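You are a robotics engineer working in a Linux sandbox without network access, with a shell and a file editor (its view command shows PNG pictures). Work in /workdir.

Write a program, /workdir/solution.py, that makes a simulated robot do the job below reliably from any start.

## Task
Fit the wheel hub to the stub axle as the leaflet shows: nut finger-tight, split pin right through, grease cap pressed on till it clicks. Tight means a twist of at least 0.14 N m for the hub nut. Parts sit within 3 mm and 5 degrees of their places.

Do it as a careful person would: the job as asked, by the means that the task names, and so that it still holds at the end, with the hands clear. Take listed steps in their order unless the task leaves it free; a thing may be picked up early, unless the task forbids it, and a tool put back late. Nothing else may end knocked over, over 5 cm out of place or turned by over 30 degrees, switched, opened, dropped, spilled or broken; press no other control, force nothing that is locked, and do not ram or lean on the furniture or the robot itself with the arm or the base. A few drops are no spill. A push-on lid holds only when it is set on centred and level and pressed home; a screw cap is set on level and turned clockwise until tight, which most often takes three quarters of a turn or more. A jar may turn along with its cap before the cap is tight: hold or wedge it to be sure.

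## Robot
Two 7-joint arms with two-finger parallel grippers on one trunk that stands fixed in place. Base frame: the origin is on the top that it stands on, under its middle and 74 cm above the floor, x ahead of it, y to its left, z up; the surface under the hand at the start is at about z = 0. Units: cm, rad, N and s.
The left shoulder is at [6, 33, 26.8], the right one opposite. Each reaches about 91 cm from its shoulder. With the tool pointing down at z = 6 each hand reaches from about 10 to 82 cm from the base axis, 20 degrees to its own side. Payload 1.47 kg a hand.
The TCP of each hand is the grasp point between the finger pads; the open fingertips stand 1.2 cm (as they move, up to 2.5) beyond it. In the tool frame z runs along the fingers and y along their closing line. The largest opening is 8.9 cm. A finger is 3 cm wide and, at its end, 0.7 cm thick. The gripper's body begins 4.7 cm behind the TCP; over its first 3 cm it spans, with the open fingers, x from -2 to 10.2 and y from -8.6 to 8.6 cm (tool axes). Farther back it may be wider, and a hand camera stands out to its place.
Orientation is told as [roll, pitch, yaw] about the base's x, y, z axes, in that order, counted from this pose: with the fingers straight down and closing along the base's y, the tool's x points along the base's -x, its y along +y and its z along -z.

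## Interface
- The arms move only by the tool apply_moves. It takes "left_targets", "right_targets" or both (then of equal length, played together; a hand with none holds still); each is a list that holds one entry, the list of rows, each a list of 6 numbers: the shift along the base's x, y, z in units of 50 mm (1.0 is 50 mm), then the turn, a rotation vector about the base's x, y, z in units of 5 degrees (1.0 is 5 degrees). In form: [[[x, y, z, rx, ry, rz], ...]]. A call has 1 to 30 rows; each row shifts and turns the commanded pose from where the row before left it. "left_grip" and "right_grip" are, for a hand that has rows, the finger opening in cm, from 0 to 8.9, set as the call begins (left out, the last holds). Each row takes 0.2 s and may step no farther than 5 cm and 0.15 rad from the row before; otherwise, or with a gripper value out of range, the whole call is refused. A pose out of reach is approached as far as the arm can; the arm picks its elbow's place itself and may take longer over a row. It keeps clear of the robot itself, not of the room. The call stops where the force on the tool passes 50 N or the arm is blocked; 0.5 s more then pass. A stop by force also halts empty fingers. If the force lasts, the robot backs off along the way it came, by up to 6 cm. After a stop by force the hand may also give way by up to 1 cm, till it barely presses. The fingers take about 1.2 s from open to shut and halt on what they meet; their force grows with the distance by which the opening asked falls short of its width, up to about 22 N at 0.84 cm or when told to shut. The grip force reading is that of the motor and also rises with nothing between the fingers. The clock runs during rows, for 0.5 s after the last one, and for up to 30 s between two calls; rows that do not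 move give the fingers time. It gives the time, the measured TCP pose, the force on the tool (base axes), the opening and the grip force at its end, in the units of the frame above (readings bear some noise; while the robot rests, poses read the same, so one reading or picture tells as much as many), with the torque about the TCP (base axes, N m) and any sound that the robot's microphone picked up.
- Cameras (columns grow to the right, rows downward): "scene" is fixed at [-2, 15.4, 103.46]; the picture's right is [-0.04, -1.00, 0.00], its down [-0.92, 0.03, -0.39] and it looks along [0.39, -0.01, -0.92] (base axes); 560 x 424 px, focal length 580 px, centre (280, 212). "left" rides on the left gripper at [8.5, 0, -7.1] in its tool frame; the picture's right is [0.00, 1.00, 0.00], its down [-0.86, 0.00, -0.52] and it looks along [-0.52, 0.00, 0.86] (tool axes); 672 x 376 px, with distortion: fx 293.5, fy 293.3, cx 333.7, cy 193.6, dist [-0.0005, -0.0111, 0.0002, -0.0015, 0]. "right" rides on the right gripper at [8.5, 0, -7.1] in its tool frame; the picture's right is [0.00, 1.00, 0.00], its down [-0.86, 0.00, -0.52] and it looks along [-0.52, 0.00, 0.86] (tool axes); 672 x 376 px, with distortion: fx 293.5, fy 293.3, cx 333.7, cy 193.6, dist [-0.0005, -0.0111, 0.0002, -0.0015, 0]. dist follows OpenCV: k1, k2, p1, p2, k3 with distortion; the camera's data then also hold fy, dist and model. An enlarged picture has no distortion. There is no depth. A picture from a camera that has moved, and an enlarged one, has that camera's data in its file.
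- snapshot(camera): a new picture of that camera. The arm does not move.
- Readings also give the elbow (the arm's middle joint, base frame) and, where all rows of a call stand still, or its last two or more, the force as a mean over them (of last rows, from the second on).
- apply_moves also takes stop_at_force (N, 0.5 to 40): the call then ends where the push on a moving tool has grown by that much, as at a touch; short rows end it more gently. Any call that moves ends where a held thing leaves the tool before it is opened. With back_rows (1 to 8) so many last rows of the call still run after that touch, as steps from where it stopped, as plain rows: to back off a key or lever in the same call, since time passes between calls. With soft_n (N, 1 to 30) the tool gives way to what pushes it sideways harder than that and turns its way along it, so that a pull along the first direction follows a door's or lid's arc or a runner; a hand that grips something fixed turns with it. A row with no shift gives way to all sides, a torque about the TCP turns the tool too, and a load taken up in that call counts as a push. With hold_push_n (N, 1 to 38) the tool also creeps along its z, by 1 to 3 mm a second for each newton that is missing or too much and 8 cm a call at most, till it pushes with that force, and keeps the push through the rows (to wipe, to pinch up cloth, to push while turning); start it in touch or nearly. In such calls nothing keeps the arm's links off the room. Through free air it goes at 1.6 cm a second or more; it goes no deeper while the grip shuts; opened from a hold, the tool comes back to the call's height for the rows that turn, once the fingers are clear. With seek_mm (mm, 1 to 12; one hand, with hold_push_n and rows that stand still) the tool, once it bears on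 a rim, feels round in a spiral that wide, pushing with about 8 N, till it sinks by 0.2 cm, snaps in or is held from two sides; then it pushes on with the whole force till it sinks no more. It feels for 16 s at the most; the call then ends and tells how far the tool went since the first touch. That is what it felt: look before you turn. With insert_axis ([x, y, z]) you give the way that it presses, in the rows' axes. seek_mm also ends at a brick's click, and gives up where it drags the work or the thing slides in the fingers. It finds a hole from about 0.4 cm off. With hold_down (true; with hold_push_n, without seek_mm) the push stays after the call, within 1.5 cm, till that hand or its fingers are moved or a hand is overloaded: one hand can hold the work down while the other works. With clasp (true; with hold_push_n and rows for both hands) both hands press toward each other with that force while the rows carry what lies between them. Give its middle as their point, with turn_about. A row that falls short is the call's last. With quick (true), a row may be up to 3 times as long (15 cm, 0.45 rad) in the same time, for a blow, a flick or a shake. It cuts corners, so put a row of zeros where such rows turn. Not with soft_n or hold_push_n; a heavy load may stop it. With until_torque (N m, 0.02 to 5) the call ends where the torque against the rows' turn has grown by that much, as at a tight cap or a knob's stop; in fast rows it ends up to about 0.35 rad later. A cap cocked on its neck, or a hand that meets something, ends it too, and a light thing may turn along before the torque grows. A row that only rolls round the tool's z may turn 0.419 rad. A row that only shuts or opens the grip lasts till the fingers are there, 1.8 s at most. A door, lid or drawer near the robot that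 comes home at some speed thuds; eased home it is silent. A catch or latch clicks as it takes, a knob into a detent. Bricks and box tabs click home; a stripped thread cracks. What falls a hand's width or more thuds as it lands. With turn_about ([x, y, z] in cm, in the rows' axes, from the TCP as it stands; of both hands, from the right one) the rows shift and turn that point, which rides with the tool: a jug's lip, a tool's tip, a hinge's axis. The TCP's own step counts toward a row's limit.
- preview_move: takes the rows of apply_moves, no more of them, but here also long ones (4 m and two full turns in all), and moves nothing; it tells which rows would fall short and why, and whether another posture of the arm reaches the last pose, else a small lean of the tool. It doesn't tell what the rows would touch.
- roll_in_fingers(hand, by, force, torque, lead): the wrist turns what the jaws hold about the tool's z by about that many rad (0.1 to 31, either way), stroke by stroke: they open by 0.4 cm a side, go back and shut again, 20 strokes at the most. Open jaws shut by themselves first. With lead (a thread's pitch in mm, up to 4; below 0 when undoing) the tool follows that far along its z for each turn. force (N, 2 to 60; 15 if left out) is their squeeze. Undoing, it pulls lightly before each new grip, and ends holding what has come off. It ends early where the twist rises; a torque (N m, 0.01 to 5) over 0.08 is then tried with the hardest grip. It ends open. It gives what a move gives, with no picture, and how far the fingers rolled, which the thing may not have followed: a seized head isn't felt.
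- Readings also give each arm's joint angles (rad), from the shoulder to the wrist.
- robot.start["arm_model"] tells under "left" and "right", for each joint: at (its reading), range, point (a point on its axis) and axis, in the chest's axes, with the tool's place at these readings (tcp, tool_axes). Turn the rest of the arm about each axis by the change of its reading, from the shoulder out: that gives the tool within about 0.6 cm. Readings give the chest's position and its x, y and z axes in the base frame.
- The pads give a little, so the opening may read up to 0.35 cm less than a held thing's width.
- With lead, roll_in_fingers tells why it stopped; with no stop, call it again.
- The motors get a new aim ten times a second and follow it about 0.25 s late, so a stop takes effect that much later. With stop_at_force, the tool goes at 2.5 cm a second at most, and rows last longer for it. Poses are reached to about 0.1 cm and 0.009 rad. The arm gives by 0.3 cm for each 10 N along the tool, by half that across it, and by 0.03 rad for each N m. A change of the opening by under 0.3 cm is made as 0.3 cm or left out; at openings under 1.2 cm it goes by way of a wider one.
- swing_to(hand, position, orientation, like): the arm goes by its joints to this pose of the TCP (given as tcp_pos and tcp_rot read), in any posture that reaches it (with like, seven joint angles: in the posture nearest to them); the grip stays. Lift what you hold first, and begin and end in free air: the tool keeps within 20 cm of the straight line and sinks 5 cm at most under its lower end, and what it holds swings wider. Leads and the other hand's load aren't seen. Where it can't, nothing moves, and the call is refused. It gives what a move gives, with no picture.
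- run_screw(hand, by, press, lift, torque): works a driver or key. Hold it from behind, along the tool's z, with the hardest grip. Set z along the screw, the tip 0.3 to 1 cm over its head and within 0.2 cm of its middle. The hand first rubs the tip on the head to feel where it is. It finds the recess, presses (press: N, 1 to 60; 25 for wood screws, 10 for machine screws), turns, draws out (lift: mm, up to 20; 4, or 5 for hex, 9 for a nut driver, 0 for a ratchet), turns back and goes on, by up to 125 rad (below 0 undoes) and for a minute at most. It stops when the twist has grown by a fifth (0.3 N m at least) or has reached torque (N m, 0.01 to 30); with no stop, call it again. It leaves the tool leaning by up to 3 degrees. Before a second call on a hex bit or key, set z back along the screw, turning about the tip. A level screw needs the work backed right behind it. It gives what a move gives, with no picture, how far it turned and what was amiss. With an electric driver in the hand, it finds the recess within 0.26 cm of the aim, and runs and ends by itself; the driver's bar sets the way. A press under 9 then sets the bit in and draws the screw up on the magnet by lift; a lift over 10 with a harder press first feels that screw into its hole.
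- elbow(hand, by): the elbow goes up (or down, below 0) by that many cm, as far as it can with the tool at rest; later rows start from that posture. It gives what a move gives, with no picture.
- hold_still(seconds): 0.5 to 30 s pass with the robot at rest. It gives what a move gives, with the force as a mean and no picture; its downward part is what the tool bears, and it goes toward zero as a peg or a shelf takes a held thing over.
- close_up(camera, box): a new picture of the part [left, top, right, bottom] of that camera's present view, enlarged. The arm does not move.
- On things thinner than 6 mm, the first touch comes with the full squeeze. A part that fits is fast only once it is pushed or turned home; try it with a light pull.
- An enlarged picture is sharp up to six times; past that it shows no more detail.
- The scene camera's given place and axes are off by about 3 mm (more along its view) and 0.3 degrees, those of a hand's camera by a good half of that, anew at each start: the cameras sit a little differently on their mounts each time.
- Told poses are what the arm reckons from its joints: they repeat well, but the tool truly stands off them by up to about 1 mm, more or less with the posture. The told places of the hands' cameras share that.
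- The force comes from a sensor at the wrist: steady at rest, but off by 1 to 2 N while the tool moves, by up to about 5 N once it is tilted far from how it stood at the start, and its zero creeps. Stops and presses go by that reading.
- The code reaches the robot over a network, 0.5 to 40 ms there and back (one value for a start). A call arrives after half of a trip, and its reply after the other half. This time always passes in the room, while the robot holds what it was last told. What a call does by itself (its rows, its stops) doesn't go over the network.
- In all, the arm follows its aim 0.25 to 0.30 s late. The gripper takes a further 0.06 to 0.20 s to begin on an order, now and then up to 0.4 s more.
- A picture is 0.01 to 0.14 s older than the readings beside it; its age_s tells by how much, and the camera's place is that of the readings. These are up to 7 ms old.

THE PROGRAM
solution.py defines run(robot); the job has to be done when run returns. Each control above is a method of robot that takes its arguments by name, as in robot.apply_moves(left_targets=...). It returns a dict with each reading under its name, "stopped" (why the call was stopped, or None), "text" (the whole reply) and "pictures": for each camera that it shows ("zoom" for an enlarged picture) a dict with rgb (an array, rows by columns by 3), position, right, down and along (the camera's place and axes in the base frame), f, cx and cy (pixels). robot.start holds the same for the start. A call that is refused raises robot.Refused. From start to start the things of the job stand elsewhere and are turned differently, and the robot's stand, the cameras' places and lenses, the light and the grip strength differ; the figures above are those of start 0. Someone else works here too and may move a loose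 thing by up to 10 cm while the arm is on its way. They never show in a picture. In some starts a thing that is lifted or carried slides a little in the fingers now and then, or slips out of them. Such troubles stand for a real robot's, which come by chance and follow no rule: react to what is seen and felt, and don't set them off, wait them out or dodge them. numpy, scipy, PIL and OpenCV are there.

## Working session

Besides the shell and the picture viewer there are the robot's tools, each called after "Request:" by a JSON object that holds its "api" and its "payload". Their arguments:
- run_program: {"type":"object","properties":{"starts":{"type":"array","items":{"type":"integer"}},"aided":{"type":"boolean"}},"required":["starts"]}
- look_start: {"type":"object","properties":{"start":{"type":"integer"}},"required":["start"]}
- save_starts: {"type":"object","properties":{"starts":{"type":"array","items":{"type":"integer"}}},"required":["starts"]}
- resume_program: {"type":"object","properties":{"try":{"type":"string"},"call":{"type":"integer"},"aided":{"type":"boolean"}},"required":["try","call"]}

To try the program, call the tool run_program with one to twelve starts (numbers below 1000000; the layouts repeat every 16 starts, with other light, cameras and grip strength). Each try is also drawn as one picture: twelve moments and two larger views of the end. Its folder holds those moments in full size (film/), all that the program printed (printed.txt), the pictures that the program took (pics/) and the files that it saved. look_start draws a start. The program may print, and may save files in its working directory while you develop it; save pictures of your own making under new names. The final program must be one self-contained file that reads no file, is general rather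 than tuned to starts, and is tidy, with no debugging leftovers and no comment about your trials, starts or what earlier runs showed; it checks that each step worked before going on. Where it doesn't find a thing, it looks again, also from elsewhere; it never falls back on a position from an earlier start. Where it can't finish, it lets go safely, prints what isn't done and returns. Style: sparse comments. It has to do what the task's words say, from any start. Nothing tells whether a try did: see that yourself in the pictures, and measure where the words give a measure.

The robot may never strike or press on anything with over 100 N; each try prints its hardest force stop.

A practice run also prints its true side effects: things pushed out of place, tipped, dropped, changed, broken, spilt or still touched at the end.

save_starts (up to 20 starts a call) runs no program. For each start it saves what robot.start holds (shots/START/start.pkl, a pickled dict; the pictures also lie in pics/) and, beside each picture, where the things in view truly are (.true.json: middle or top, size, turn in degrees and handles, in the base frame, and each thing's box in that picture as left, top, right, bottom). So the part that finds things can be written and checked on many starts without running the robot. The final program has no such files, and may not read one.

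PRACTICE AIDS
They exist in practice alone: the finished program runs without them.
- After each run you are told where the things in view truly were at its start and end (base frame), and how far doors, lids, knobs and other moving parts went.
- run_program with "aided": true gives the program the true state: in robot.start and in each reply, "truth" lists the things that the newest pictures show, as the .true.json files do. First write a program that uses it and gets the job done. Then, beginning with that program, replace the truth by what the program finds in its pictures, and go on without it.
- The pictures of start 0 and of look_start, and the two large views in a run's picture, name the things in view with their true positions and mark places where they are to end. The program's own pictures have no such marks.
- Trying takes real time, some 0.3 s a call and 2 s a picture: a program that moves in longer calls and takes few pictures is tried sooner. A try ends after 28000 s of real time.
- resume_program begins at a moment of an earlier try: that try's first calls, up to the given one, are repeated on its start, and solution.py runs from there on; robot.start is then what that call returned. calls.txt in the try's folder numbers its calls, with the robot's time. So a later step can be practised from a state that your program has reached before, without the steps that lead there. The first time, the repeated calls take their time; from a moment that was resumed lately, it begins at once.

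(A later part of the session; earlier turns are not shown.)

```bash
cd /workdir && ls && wc -l src/*.py && cat src/i_job.py
```

```text
dev
mk.sh
pics
runs
shots
solution.py
src
src_bak1
src_bak2
src_bak3
src_bak4
src_bak5
src_bak6
src_bak7
src_bak8
start0
tmp
    87 src/a_geom.py
   227 src/b_view.py
   217 src/c_parts.py
   115 src/d_find.py
   105 src/d_stray.py
   107 src/e_room.py
   230 src/f_arm.py
   226 src/g_bench.py
   342 src/h_job.py
   323 src/h_stray.py
   350 src/i_job.py
  2329 total


# ---------------------------------------------------------------- the job

NUT_SEAT, THREAD_LEAD, TIGHT = 10.7, 0.15, 0.27
HUB_TOP, JOURNAL_TOP, PLATE_TOP = HUB.seat + HUB.height, 8.3, 4.18
PIN_PAST_MIDDLE = 0.12
PIN_IN_SIGHT = 7.0  # this far over its hole, the held pin shows against the bench


def fit_on_axle(view, kind, axle, seat):
    """The part where it fits best on the axle, at its seat or caught higher up."""
    shaft = None if kind is CAP else column(axle, 0.8, AXLE_TOP)
    rims = circles(kind.rims, bearing(view.place - axle))

    def attempt(foot, tilt, spread):
        axes = turned(tilt)
        if kind.marks:
            axes = max((axes @ turned(UP * yaw) for yaw in np.arange(0, kind.period, 0.02)),
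                       key=lambda turn: search(view, kind.marks, [foot], 0.05, turn)[0])
        return refine(view, kind, foot, axes, np.eye(3), spread + [0.1 * bool(kind.marks)], hidden_by=shaft)

    starts = []
    for tilt, towards in [(0, 0), *product((0.14, 0.27, 0.4, 0.53), np.arange(12) * PI / 6)]:
        span, play = (AXLE_TOP - seat - 0.3) / 2, (0.75 if kind in (SEAL, RING) else 0.15) * bool(tilt)
        feet = lattice(axle + (AXLE_TOP - span) * UP, (span, play), 0.075, UP, heading(towards))
        scores = search(view, rims, feet, 0.06, turned(tilt * heading(towards + PI / 2)))
        starts.append((scores.max(), feet[scores.argmax()], tilt * heading(towards + PI / 2)))
    starts.sort(key=lambda start: -start[0])
    caught = best(attempt(foot, tilt, [0.08, 0.08, 0.2, 0.1, 0.1]) for _, foot, tilt in starts[:6])
    seated = attempt(place_rims(view, kind.rims, axle + seat * UP, 0), 0 * UP, [0.1, 0.1, 0.05, 0.005, 0.005])
    quality, foot, axes = caught if caught[0] > max(seated[0] + 0.18, 0.56) else seated
    return Thing(kind, foot, bearing(axes[:, 0]), quality, np.cross(UP, axes[:, 2]))


def fit_in_hole(view, axle, yaw):
    """The split pin where it fits best in the axle's hole, pointing about that way."""
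    eyes = lattice(axle + PIN.seat * UP - 2.1 * heading(yaw), (1.0, 0.3), 0.04, heading(yaw), heading(yaw + PI / 2))
    fits = []
    for roll in (0, 0.26, -0.26):
        rolled = turned([roll, 0, 0])
        eye = eyes[search(view, circles(PIN.rims), eyes, 0.04, turned(UP * yaw) @ rolled).argmax()]
        for axes in (turned(UP * yaw), turned(UP * bearing(axle - eye))):
            fits.append(refine(view, PIN, eye, axes @ rolled, axes, [0.15, 0.1, 0.02, 0.05, 0.02, 0.05],
                               hidden_by=column(axle, 1.0, AXLE_TOP)))
    quality, eye, axes = best(fits)
    return Thing(PIN, eye, bearing(axes[:, 0]), quality)


class Job(Rescue):
    def __init__(self, robot):
        super().__init__(robot)
        self.nut = None

    def square_yaws(self, kind):
        """The yaws at which the part is in its place and the fingers pass between the hub's studs."""
        step = kind.period or (PI / 2 if HUB not in self.to_fit else PI / 12)
        return self.hole + np.arange(0, 2 * PI - 0.1, step)

    def easiest(self, position, yaws):
        """The upright tool's axes at the yaw that suits the arm best there."""
        return min(map(tool_axes, yaws), key=lambda axes: self.awkwardness(position, axes)
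                   + 0.2 * np.linalg.norm(turn_between(self.arm.aim_axes, axes)))

    def lowest(self, grasp, axes):
        """How low the tool can go on the axle before its palm or its fingertips land."""
        ground = AXLE_TOP if grasp.by_wall else HUB_TOP if grasp.kind in (SMALL, WASHER) else 0
        tips = (hand_points([grasp.width]) @ axes[2]).min()
        return self.arm.axle[2] + max(AXLE_TOP - PALM, ground + 0.08 - tips)

    def lower(self, hold, yaw):
        """Threads the part down the axle as far as it and the hand can go; where it catches, lines it up anew."""
        arm, kind = self.arm, hold.kind
        over = arm.axle + (AXLE_TOP + 0.8) * UP
        end = HUB_TOP + 0.05 if kind is RING else kind.seat - 0.3
        for attempt in range(7):
            aside = 0.1 * (attempt > 1) * heading(1.26 * attempt)
            position, axes = hold.tool_pose(arm.axle + aside + end * UP, yaw)
            position[2] = max(position[2], self.lowest(hold.grasp, axes))
            arm.move(at_height(position, arm.aim[2]))
            for force in (4, 7):
                arm.move(position, step=0.3, stop_at_force=force)
                if arm.position[2] < position[2] + 0.5:
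                    if kind is RING and not arm.stopped:
                        self.centre(hold, position, axes)
                    return
            arm.move(at_height(arm.aim, hold.tool_pose(over, yaw)[0][2]), step=0.5, stop_at_force=12)
            hold = self.line_up(hold, over, yaw)
        raise Trouble(f"the {kind.name} does not go down the axle")

    def centre(self, hold, position, axes):
        """The joints go in small steps: tries aims round about, till the part hangs within a hair of where it should."""
        arm = self.arm
        for count in range(20):
            miss = at_height(position + axes @ hold.offset - hold.foot(arm), 0)
            if flat(miss) < 0.022 + 0.001 * count:
                break
            arm.aim = arm.aim - 0.3 * miss
            arm.move(position + 0.05 * (count % 3) * UP, turned(0.005 * heading(2.4 * count)) @ axes)

    def look_at_axle(self, height, half, from_aside=False):
        """A close picture of the axle at that height, from over it with the hand open."""
        arm = self.arm
        position = arm.axle + LOOK_HEIGHT * UP
        yaws = yaw_and_lean(arm.aim_axes)[0] + np.array([PI, -PI]) / 2 if from_aside else self.square_yaws(HUB)
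        if from_aside or np.linalg.norm(arm.position - position) > 2 or flat(arm.axes[:, 2]) > 0.45:
            self.travel(position, self.easiest(position, yaws), 6.0)
        elif arm.opening < 4:
            arm.grip(6.0)
        return arm.close_up(arm.axle + height * UP, half)

    def on_axle(self, kind, seat):
        """The part as it shows on the axle (None if it does not), and whether it sits at that height."""
        height, half = (seat + kind.height + AXLE_TOP) / 2, max(kind.radius + 1, (AXLE_TOP - seat) / 2)
        for from_aside, least in ((False, 0.42), (True, 0.48)):
            view = self.look_at_axle(height, half, from_aside)
            axle = self.arm.axle if kind is CAP else axle_in(view, self.arm.axle)
            thing = fit_on_axle(view, kind, axle, seat)
            if thing.quality > least:
                square = kind not in (HUB, LOCK) or abs(wrap(thing.yaw - self.hole, kind.period)) < 0.08
                return thing, square and not self.caught(thing, seat) and flat(thing.foot - axle) < 0.25
        return None, False

    def caught(self, thing, seat):
        return abs(thing.foot[2] - self.arm.axle[2] - seat) > 0.25 or flat(thing.up) > 0.08

    def press_down(self, thing):
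        """Sets a cocked part level with a light push of both fingertips, astride the axle."""
        arm, kind = self.arm, thing.kind
        top = thing.foot[2] + kind.height + kind.radius * flat(thing.up)
        astride, ledge = kind.astride, {LARGE: JOURNAL_TOP + 0.15, SMALL: HUB_TOP + 0.1}.get(kind, 0)
        if kind is RING and top > HUB_TOP + 0.3:
            astride, ledge = 4.7, HUB_TOP + 0.05
        floor = max(kind.seat + kind.height - 0.2, ledge)
        end = arm.axle + max(floor + tip_reach(astride), AXLE_TOP - PALM) * UP
        yaws = bearing(thing.up) + np.array([PI, -PI]) / 2
        if kind is RING or flat(thing.up) < 0.04:
            yaws = sorted(self.square_yaws(kind), key=lambda yaw: abs(wrap(yaw - yaws[0], PI)))[:2]
        self.travel(at_height(end, LOOK_HEIGHT), self.easiest(end, yaws), astride)
        arm.move(at_height(end, max(end[2], top + tip_reach(astride) + 0.5)), step=0.5, stop_at_force=4)
        arm.move(end, step=0.15, stop_at_force=8)
        arm.move(at_height(end, LOOK_HEIGHT), step=1.5)

    def push(self, point, way, run_up):
        """Pushes sideways with the edge of the shut fingertips, until that has come to the point."""
        arm = self.arm
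        end = point - FINGER_HALF_WIDTH * way + tip_reach(0) * UP
        start = end - run_up * way
        self.travel(at_height(start, LOOK_HEIGHT), self.easiest(start, bearing(way) + np.array([0, PI])), 0)
        if arm.move(start, step=0.4, stop_at_force=3) and arm.trim():
            arm.move(end, step=0.1, stop_at_force=4)
            arm.move(start, step=0.5)
        arm.move(at_height(arm.aim, LOOK_HEIGHT), step=1.5)

    def nudge(self, seal):
        """Pushes the seal's low side in, where it lies askew on its seat and out of reach of a grip."""
        out = unit(at_height(seal.up if flat(seal.up) > 0.04 else seal.foot - self.arm.axle, 0))
        self.push(self.arm.axle + (SEAL.radius - 0.1) * out + (PLATE_TOP + 0.15) * UP, -out, 1.0)

    def seat_on_axle(self, kind):
        """As on_axle, after helping the part down where it has caught."""
        thing, sits = self.on_axle(kind, kind.seat)
        for _ in range(3):
            if not (thing and self.caught(thing, kind.seat)) or kind is RING and flat(thing.centre - self.arm.axle) > 0.35:
                break
            (self.nudge if kind is SEAL and thing.foot[2] < 6 else self.press_down)(thing)
            thing, sits = self.on_axle(kind, kind.seat)
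        return thing, sits

    def retake(self, thing):
        """Takes hold of a part that hangs on the axle, across the way that it leans."""
        arm, kind = self.arm, thing.kind
        ways = [Grasp(kind, arm, yaw - self.hole * bool(kind.marks)) for yaw in self.square_yaws(kind)]
        grasp = min(ways, key=lambda way: self.awkwardness(*way.pose(thing)) + 30 * abs(way.pose(thing)[1][:, 1] @ thing.up))
        position, axes = grasp.pose(thing)
        position[2] = max(position[2] - 0.4 * (grasp.on_ground or kind is RING), self.lowest(grasp, axes))
        self.travel(at_height(position, LOOK_HEIGHT), axes, grasp.opening)
        arm.move(position, step=0.4, stop_at_force=3)
        return self.take_hold(thing, grasp)

    def left_at_axle(self, kind, tried):
        """Whether the last attempt ended at the axle without the part in the hand."""
        return tried and kind not in self.loose and flat(self.arm.position - self.axle) < 12

    def slide_on(self, kind, tried):
        """Threads the part on to the axle, from the bench or from where it has caught, and checks that it sits."""
        thing, sits = self.seat_on_axle(kind) if self.left_at_axle(kind, tried) else (None, False)
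        if not sits:
            hold = self.retake(thing) if thing else self.take(kind, tried)
            over = self.arm.axle + (AXLE_TOP + 0.8) * UP
            hold, yaw = self.bring(hold, lambda _: over, dict.fromkeys(self.square_yaws(kind), 0))
            self.lower(hold, yaw)
            self.let_go(hold)
            thing, sits = self.seat_on_axle(kind)
        if not sits:
            raise Trouble(f"the {kind.name} does not sit in its place")
        return thing

    def tighten(self, nut):
        """Runs the nut down stroke by stroke, then turns it on until the twist is well over what is asked."""
        arm = self.arm
        position, points = arm.axle + (NUT_SEAT + 0.35 + tip_reach(NUT.width)) * UP, hand_points([3.5])
        outward = arm.outward_yaw(arm.axle)
        rolls = np.linspace(-WRIST_RANGE, WRIST_RANGE, 30)
        clear = [arm.clearance(position, tool_axes(outward - roll), points, self.room) > 0 for roll in rolls]
        runs, _ = ndimage.label(clear)
        first, last = rolls[runs == np.bincount(runs, clear).argmax()][[0, -1]] + [0.1, -0.1]
        roll = first + (outward - nut.yaw - first) % NUT.period
        self.travel(position + 3 * UP, tool_axes(outward - roll), 3.5)
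        if not arm.move(position, step=0.4, stop_at_force=4):
            raise Trouble("the fingers do not get round the hub nut")
        total, full = 0.0, 2 * PI * (NUT.seat - NUT_SEAT) / THREAD_LEAD
        while total < 1.6 * full:
            arm.grip(0)
            if not arm.holding():
                raise Trouble("the fingers missed the hub nut")
            slack, stroke = arm.reading("moment")[2], last - roll
            free = arm.roll(-stroke, 0.4 if total + stroke < 0.85 * full else 0.15,
                            -THREAD_LEAD * stroke / (2 * PI), until_torque=0.12)
            tight = not free and self.nip_up(slack)
            now = roll + stroke + wrap(outward - yaw_and_lean(arm.axes)[0] - roll - stroke)
            total += max(now - roll, 0.5)
            arm.grip(3.5)
            if tight:
                arm.move(at_height(arm.aim, LOOK_HEIGHT), step=1.5)
                return
            roll = first + (now - first) % NUT.period
            arm.roll(now - roll, rise=position[2] - arm.aim[2])
            if not arm.at(position, tool_axes(outward - roll), 0.1):
                arm.move(position, tool_axes(outward - roll))
        raise Trouble("the hub nut does not come tight")

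    def nip_up(self, slack):
        arm = self.arm
        for _ in range(12):
            arm.play([[0, 0, 0, 0, 0, -0.05]] + [np.zeros(6)] * 2)
            twist = arm.reading("moment")[2] - slack
            if twist > TIGHT or twist < 0.06:
                break
        return twist > 0.18

    def fit_nut(self, tried):
        self.nut = self.nut or self.slide_on(NUT, tried)
        self.tighten(self.nut)
        self.nut, sits = self.on_axle(NUT, NUT_SEAT)
        if not sits:
            raise Trouble("the hub nut is not down on its washer")
        return self.nut

    def insert_pin(self, hold):
        arm, axle = self.arm, self.arm.axle

        def eye(yaw, past, rise=0.0):
            return axle + (past - EYE_TO_MIDDLE) * heading(yaw) + (HOLE_HEIGHT + rise - PIN.height / 2) * UP

        hold, yaw = self.bring(hold, lambda yaw: eye(yaw, -4.0, PIN_IN_SIGHT), {self.hole: 0, self.hole + PI: 5})
        for up, left in ((0, 0), (0, 0), (0.15, 0), (-0.15, 0), (0, 0.13), (0, -0.13), (0.3, 0), (-0.28, 0)):
            miss = up * UP + left * heading(yaw + PI / 2)
            arm.move(*hold.tool_pose(eye(yaw, -4.0, 1.2), yaw), step=1.0)
            axle = axle_in(arm.close_up(axle + AXLE_TOP * UP, 2), arm.axle)
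            arm.move(*hold.tool_pose(eye(yaw, -3.5) + miss, yaw), step=0.5)
            if arm.move(*hold.tool_pose(eye(yaw, -1.0) + miss, yaw), step=0.15, stop_at_force=4):
                arm.move(*hold.tool_pose(eye(yaw, PIN_PAST_MIDDLE) + miss, yaw), step=0.12, stop_at_force=4)
                if self.held_down():
                    break
            arm.move(*hold.tool_pose(eye(yaw, -4.0) + miss, yaw), step=0.5)
            arm.shift(PIN_IN_SIGHT * UP, step=1.0)
            hold = self.line_up(hold, eye(yaw, -4.0, PIN_IN_SIGHT), yaw)
        else:
            raise Trouble("the split pin does not go into its hole")
        arm.shift(-0.13 * UP)
        self.let_go(hold)

    def held_down(self):
        """Whether something keeps the held part from being lifted a little."""
        arm, start = self.arm, self.arm.aim
        arm.shift(0.9 * UP, step=0.06, stop_at_force=2)
        caught = bool(arm.stopped)
        arm.move(start, step=0.2)
        return caught

    def pin_in_hole(self):
        """The pin as it shows in its hole (None if it does not), and how much farther it has to go."""
        view = self.look_at_axle(HOLE_HEIGHT, 3.2)
        axle = axle_in(view, self.arm.axle)
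        pin = max((fit_in_hole(view, axle, self.hole + turn) for turn in (0, PI)), key=lambda pin: pin.quality)
        return pin if pin.quality > 0.25 else None, PIN_PAST_MIDDLE - (pin.middle - axle) @ heading(pin.yaw)

    def fit_pin(self, tried):
        pin, short = self.pin_in_hole() if self.left_at_axle(PIN, tried) else (None, 0)
        if pin is None:
            self.insert_pin(self.take(PIN, tried))
            pin, short = self.pin_in_hole()
        for within in (0.11, 0.14, 0.17):
            if pin and abs(short) > within:
                way = np.sign(short) * heading(pin.yaw)
                self.push(pin.middle + (abs(short) - pin.radius) * way - 0.3 * UP, way, abs(short) + 0.6)
                pin, short = self.pin_in_hole()
        if pin is None or abs(short) > 0.2:
            raise Trouble("the split pin is not right through its hole")
        return pin

    def fit_cap(self, tried):
        cap = self.slide_on(CAP, tried)
        arm = self.arm
        over = arm.axle + (CAP.seat + CAP.height + tip_reach(0) + 0.4) * UP
        arm.move(at_height(over, arm.aim[2]), tool_axes(yaw_and_lean(arm.aim_axes)[0]))
        arm.grip(0)
        arm.move(over)
        for force in (20, 30, 38):
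            arm.play([np.zeros(6)] * 10, hold_push_n=force)
            if arm.clicked:
                break
        arm.move(at_height(arm.aim, LOOK_HEIGHT), step=1.5)
        if not arm.clicked:
            raise Trouble("the grease cap did not click home")
        return cap

    def fit(self, kind):
        special = {NUT: self.fit_nut, PIN: self.fit_pin, CAP: self.fit_cap}
        tried, lost, self.dead_ends = [], 0, []
        for attempts_left in reversed(range(14)):
            try:
                thing = special[kind](tried) if kind in special else self.slide_on(kind, tried)
                break
            except (Trouble, self.arm.robot.Refused) as trouble:
                self.put_back()
                lost += isinstance(trouble, Lost)
                if not attempts_left or lost > 2:
                    raise
                if isinstance(trouble, Lost):
                    self.look_at_axle(AXLE_TOP, 5)
        self.stack += solids_of(thing)
        self.fitted.append(thing)
        self.to_fit.remove(kind)


def run(robot):
    job = Job(robot)
    try:
        job.find_fixtures()
        job.find_parts()
        for kind in ORDER:
            job.fit(kind)
    except (Trouble, robot.Refused) as trouble:
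        print(f"Stopped: {trouble}. Not fitted: {', '.join(kind.name for kind in job.to_fit)}.")
    try:
        job.park()
    except (Trouble, robot.Refused) as trouble:
        print(f"The hand is not drawn back all the way: {trouble}.")
```

```bash
cd /workdir && cat dev/pin_go.py && cat dev/rs && cat mk.sh && ls runs | tail -20 && cat src/f_arm.py
```

```text
_hd = Job.held_down
def hd(s):
    arm = s.arm; p = arm.position; arm.close_up(arm.axle + 12 * UP, 3); L('before', state(), true(PIN))
    r = _hd(s); arm.close_up(arm.axle + 12 * UP, 3); L('held_down', r, state(), true(PIN)); return r
Job.held_down = hd
def run(robot):
    job = restore(robot, STATE)
    try: job.fit(PIN)
    except Trouble as trouble: print('Stopped', trouble)
    job.park()
#!/bin/bash
# rs RUN statename driver.py : builds a resume program; prints the call to resume at
cd /workdir; f=$(ls runs/$1*/state_*$2*.txt | head -1)
python3 - "$f" <<'P'
import sys,re
t=open(sys.argv[1]).read(); open('/workdir/tmp/state.py','w').write('\nSTATE='+repr(t)+'\n'); print(sys.argv[1],'call',re.search(r"\('n', (\d+)\)",t).group(1))
P
./mk.sh dev/log.py tmp/state.py ${3:-dev/go_on.py}
#!/bin/bash
cd /workdir
python3 - "$@" <<'P'
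import sys,glob,ast
parts=[open(f).read().strip('\n') for f in sorted(glob.glob('src/*.py'))]
s='\n\n\n'.join(parts)+'\n'+''.join(open(f).read() for f in sys.argv[1:])
ast.parse(s); open('solution.py','w').write(s)
P
063_start134
063_start136
064_start134
065_start134
066_start133
067_start133
068_start133
069_start137
069_start138
069_start139
069_start140
069_start141
069_start142
069_start143
069_start144
069_start145
069_start146
069_start147
069_start148
070_start146

# ---------------------------------------------------------------- the arms

ROW_SHIFT, ROW_TURN = 5.0, np.radians(5)
SHOULDER_HEIGHT, WRIST_BACK, WRIST_OFFSET, WRIST_RANGE = 26.8, 24.7, 7.6, 2.9
UPPER_ARM, FOREARM = np.array([29.3, 5.25]), np.array([34.25, 7.75])
STRETCH, LINK_RADIUS, ELBOW_FOLDED = (10.5, 63.5), 5.5, 3.12
WIDE_OPEN, MILD_LEAN = 8.9, 0.4


def steps_between(start, start_axes, end, end_axes, step):
    shift, turn = end - start, turn_between(start_axes, end_axes)
    count = int(max(1, np.ceil(np.linalg.norm(shift) / step), np.ceil(np.linalg.norm(turn) / 0.14)))
    return [np.r_[shift, turn] / count] * count


class Arm:
    """One arm with its camera. It keeps track of the commanded pose, which the rows build on."""

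    def __init__(self, robot, side):
        self.robot, self.side = robot, side
        self.base = np.array([6.0, 33.0 if side == "left" else -33.0, 0.0])
        self.column = column(self.base, 6.8, SHOULDER_HEIGHT + 6)
        self.mirror = np.array([-1, 1, -1, 1, -1, 1, -1]) if side == "left" else np.ones(7)
        self.readings = robot.start
        self.aim, self.aim_axes = self.position, self.axes
        self.lens = robot.start["pictures"][side]
        place, axes = camera_pose(self.lens)
        self.mount = self.axes.T @ (place - self.position), self.axes.T @ axes
        self.mount_error = np.zeros(6)
        self.bench = bench_tint(self.lens["rgb"])
        self.home = self.base + 25 * heading(bearing(self.position - self.base)) + 60 * UP
        self.axle, self.clicked = None, False

    def reading(self, name):
        return np.array(self.readings[f"{self.side}_{name}"], float)

    @property
    def position(self):
        return self.reading("tcp_pos")

    @property
    def axes(self):
        return Rotation.from_euler("xyz", self.reading("tcp_rot")).as_matrix() @ TOOL_DOWN

    @property
    def opening(self):
        return float(self.reading("opening"))

    @property
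    def stopped(self):
        return self.readings.get("stopped")

    def play(self, steps, grip=None, **options):
        """Plays steps (shift in cm, turn in rad); tells whether they ran through."""
        if grip is not None:
            options[f"{self.side}_grip"] = float(np.clip(grip, 0, WIDE_OPEN))
        for first in range(0, len(steps), 30):
            part = np.array(steps[first:first + 30], float)
            rows = (part / np.repeat([ROW_SHIFT, ROW_TURN], 3)).tolist()
            self.readings = self.robot.apply_moves(**{f"{self.side}_targets": [rows]}, **options)
            self.clicked |= any(sound in self.readings["text"] for sound in ("snap", "click"))
            start, shift = self.aim, part[:, :3].sum(0)
            self.aim = start + shift
            for step in part:
                self.aim_axes = turned(step[3:]) @ self.aim_axes
            if self.stopped or "hold_push_n" in options or not self.at(self.aim, self.aim_axes, 0.5):
                if "on the row's line" in (self.stopped or "") and shift.any():
                    self.aim = start + shift * ((self.position - start) @ shift) / (shift @ shift)
                if not self.at(self.aim, self.aim_axes, 0.25):
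                    self.aim = self.position
                if not self.at(self.position, self.aim_axes, 0.25):
                    self.aim_axes = self.axes
                if "left the tool" in (self.stopped or ""):
                    raise Dropped("a part slipped out of the fingers")
                return False
        return True

    def at(self, position, axes, within):
        turn = np.linalg.norm(turn_between(self.axes, axes))
        return np.linalg.norm(self.position - position) < within and turn < within / 12

    def move(self, position=None, axes=None, grip=None, step=3.0, **options):
        """Goes in a straight line; tells whether it got there."""
        end = self.aim if position is None else position, self.aim_axes if axes is None else axes
        return self.play(steps_between(self.aim, self.aim_axes, *end, step), grip, **options)

    def trim(self):
        """In free air: makes up for what the measured pose lacks of the aim; tells whether it is there."""
        position, axes = self.aim, self.aim_axes
        if self.at(position, axes, 0.07):
            return True
        self.aim, self.aim_axes = self.position, self.axes
        return self.move(position, axes)

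    def shift(self, by, **options):
        return self.move(self.aim + by, **options)

    def roll(self, angle, step=0.4, rise=0.0, **options):
        count = int(max(1, np.ceil(abs(angle) / step)))
        return self.play([np.array([0, 0, rise, 0, 0, angle]) / count] * count, **options)

    def grip(self, opening):
        self.play([np.zeros(6)], opening)

    def polar(self, position, axes):
        """A pose as the wrist's azimuth, distance and height about the arm's base, its roll and the tool's lean."""
        wrist = position - WRIST_BACK * axes[:, 2] - self.base
        yaw, lean = yaw_and_lean(axes)
        return np.array([bearing(wrist), flat(wrist), wrist[2], wrap(bearing(wrist) - yaw - PI), lean])

    def from_polar(self, azimuth, distance, height, roll, lean):
        axes = tool_axes(azimuth - roll - PI, lean)
        return self.base + distance * heading(azimuth) + height * UP + WRIST_BACK * axes[:, 2], axes

    def posture(self, position, axes):
        """Joint angles for the pose with the arm in one upright plane, points along the arm, and its stretch."""
        down = axes[:, 2]
        hand = position - WRIST_BACK * down - self.base
        a, b = np.linalg.norm(UPPER_ARM), np.linalg.norm(FOREARM)
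        offset = unit(np.cross(down, np.cross(heading(bearing(hand)), down)))
        for _ in range(6):
            wrist = hand - WRIST_OFFSET * offset
            ahead, out, up = heading(bearing(wrist)), flat(wrist), wrist[2] - SHOULDER_HEIGHT
            stretch = np.hypot(out, up)
            d = np.clip(stretch, b - a + 0.1, a + b - 0.1)
            rake = np.arctan2(out, up) - np.arccos((a * a + d * d - b * b) / (2 * a * d))
            shoulder = rake - bearing(UPPER_ARM)
            elbow = np.arccos((a * a + b * b - d * d) / (2 * a * b)) - bearing(UPPER_ARM) - bearing(FOREARM)
            forearm = ahead * np.sin(elbow - shoulder) - UP * np.cos(elbow - shoulder)
            offset = unit(offset + 0.9 * unit(forearm - (forearm @ down) * down))
        roll = self.polar(position, axes)[3]
        joints = np.array([bearing(wrist), shoulder, 0, PI - elbow,
                           angle_about(forearm, np.cross(UP, ahead), np.cross(offset, down)),
                           np.arctan2(forearm @ offset, forearm @ down),
                           roll + wrap(angle_about(down, offset, axes[:, 0]) - roll)])
        root = SHOULDER_HEIGHT * UP
        corners = np.array([root, root + a * (np.cos(rake) * UP + np.sin(rake) * ahead), wrist, hand])
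        links = self.base + np.linspace(corners[:-1], corners[1:], 8).reshape(-1, 3)
        return joints * self.mirror, links, stretch * (1 if hand @ ahead > 0 else -1)

    def can_take(self, position, axes):
        """Whether the pose is in reach, with the wrist off its stops and not stretched out straight."""
        joints, _, stretch = self.posture(position, axes)
        roll = max(abs(joints[6]), abs(self.polar(position, axes)[3]))
        return STRETCH[0] < stretch < STRETCH[1] and roll <= WRIST_RANGE and abs(joints[4]) < 1.4 and joints[5] > 0.15

    def strain(self, position, axes):
        """What speaks against the posture: a wrist stretched out straight, an elbow folded tight."""
        joints = self.posture(position, axes)[0]
        leans = flat(axes[:, 2]) > 0.05
        return 5 * max(0, 0.55 - joints[5]) * leans + 3 * max(0, joints[3] - 2.88) + 25 * max(0, joints[3] - ELBOW_FOLDED)

    def clearance(self, position, axes, points, solids):
        """The least gap between the solids and the arm, or the points that ride with its tool."""
        joints, links, _ = self.posture(position, axes)
        gap = min(clearance(position + points @ axes.T, solids + [self.column]), clearance(links, solids) - LINK_RADIUS)
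        if joints[3] > ELBOW_FOLDED:
            swung_out = np.array([self.base + turned(UP * turn) @ (links[1] - self.base) for turn in (-0.8, -0.4, 0.4, 0.8)])
            gap = min(gap, clearance(swung_out, solids) - LINK_RADIUS - 3)
        return gap

    def solids(self):
        """This arm as something that the other has to keep clear of."""
        return [column(self.base, 12.5, 60), column(self.position, 11.0, 110, self.position[2] - 3)]

    def arc(self, position, axes, height, radius):
        """Poses round the arm's base, at that height and within the radius, that end over the given pose."""
        (yaw, lean), (end_yaw, end_lean) = yaw_and_lean(self.aim_axes), yaw_and_lean(axes)
        stops = [self.polar(at_height(place, height), tool_axes(*angles)) for place, angles in (
            (self.aim, (yaw, lean)), (self.aim, (yaw, np.clip(lean, -MILD_LEAN, MILD_LEAN))),
            (position, (end_yaw, np.clip(end_lean, -MILD_LEAN, MILD_LEAN))), (position, (end_yaw, end_lean)))]
        stops[2:2] = [np.minimum(stop, [np.inf, radius, np.inf, np.inf, np.inf]) for stop in stops[1:3]]
        way = [stops[0]]
        for start, end in zip(stops, stops[1:]):
            change = np.abs(end - start)
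            turn = abs((end - start) @ [1, 0, 0, -1, 0]) + change[4]
            length = np.hypot(change[0] * max(start[1], end[1]), change[1])
            way += list(np.linspace(start, end, int(np.ceil(max(length / 3.5, turn / 0.13) - 1e-3)) + 1)[1:])
        way = np.array(way + [stops[-1]] * (len(way) == 1))
        ceiling = SHOULDER_HEIGHT + np.sqrt(np.maximum((STRETCH[1] - 1) ** 2 - (way[:, 1] - WRIST_OFFSET) ** 2, 0))
        ends = [self.polar(self.aim, self.aim_axes)[2], self.polar(position, axes)[2]]
        way[:, 2] = np.minimum(way[:, 2], np.maximum(ceiling, min(ends)))
        return [self.from_polar(*values) for values in way]

    def follow(self, poses, **options):
        poses = [(self.aim, self.aim_axes)] + poses
        return self.play([step for a, b in zip(poses, poses[1:]) for step in steps_between(*a, *b, 4.5)], **options)

    def swing(self, position, axes):
        """Goes there by the joints, ending with the arm in one upright plane; tells whether it got there."""
        try:
            self.readings = self.robot.swing_to(
                hand=self.side, position=position.tolist(), like=self.posture(position, axes)[0].tolist(),
                orientation=Rotation.from_matrix(axes @ TOOL_DOWN).as_euler("xyz").tolist())
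        except self.robot.Refused:
            return False
        there = self.at(position, axes, 0.4)
        self.aim, self.aim_axes = (position, axes) if there else (self.position, self.axes)
        return there and not self.stopped

    def straighten(self):
        """Brings the elbow back into the arm's plane and the wrist off its stop, where they have strayed."""
        pose = self.polar(self.aim, self.aim_axes)
        strays = np.abs(self.reading("joint angles") - self.posture(self.aim, self.aim_axes)[0])
        if abs(pose[4]) < MILD_LEAN + 0.05 and (strays[2] > 0.2 or strays[6] > 0.5):
            pose[3] = np.clip(pose[3], -WRIST_RANGE, WRIST_RANGE)
            self.swing(*self.from_polar(*pose))

    def outward_yaw(self, point):
        """The yaw that puts the camera on the far side of the point, with the wrist in the middle of its range."""
        return bearing(point - self.base) + PI

    def holding(self):
        return self.opening > 0.12 and self.reading("finger_force") > 1.0

    def view(self, picture):
        pose = self.position + self.axes @ self.mount[0], self.axes @ self.mount[1]
        return View(picture, pose, self.mount_error, self.bench)

    def snapshot(self):
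        return self.view(self.robot.snapshot(camera=self.side)["pictures"][self.side])

    def close_up(self, point, half):
        """An enlarged picture that shows at least half cm round the point."""
        whole = self.view(self.lens)
        halves = whole.size / 2 * np.clip(half * whole.scale(point) / (whole.size[1] / 2), 1 / 6, 1)
        middle = np.clip(whole.project(point), halves, whole.size - halves)
        box = np.round(np.r_[middle - halves, middle + halves]).astype(int).tolist()
        return self.view(self.robot.close_up(camera=self.side, box=box)["pictures"]["zoom"])
```

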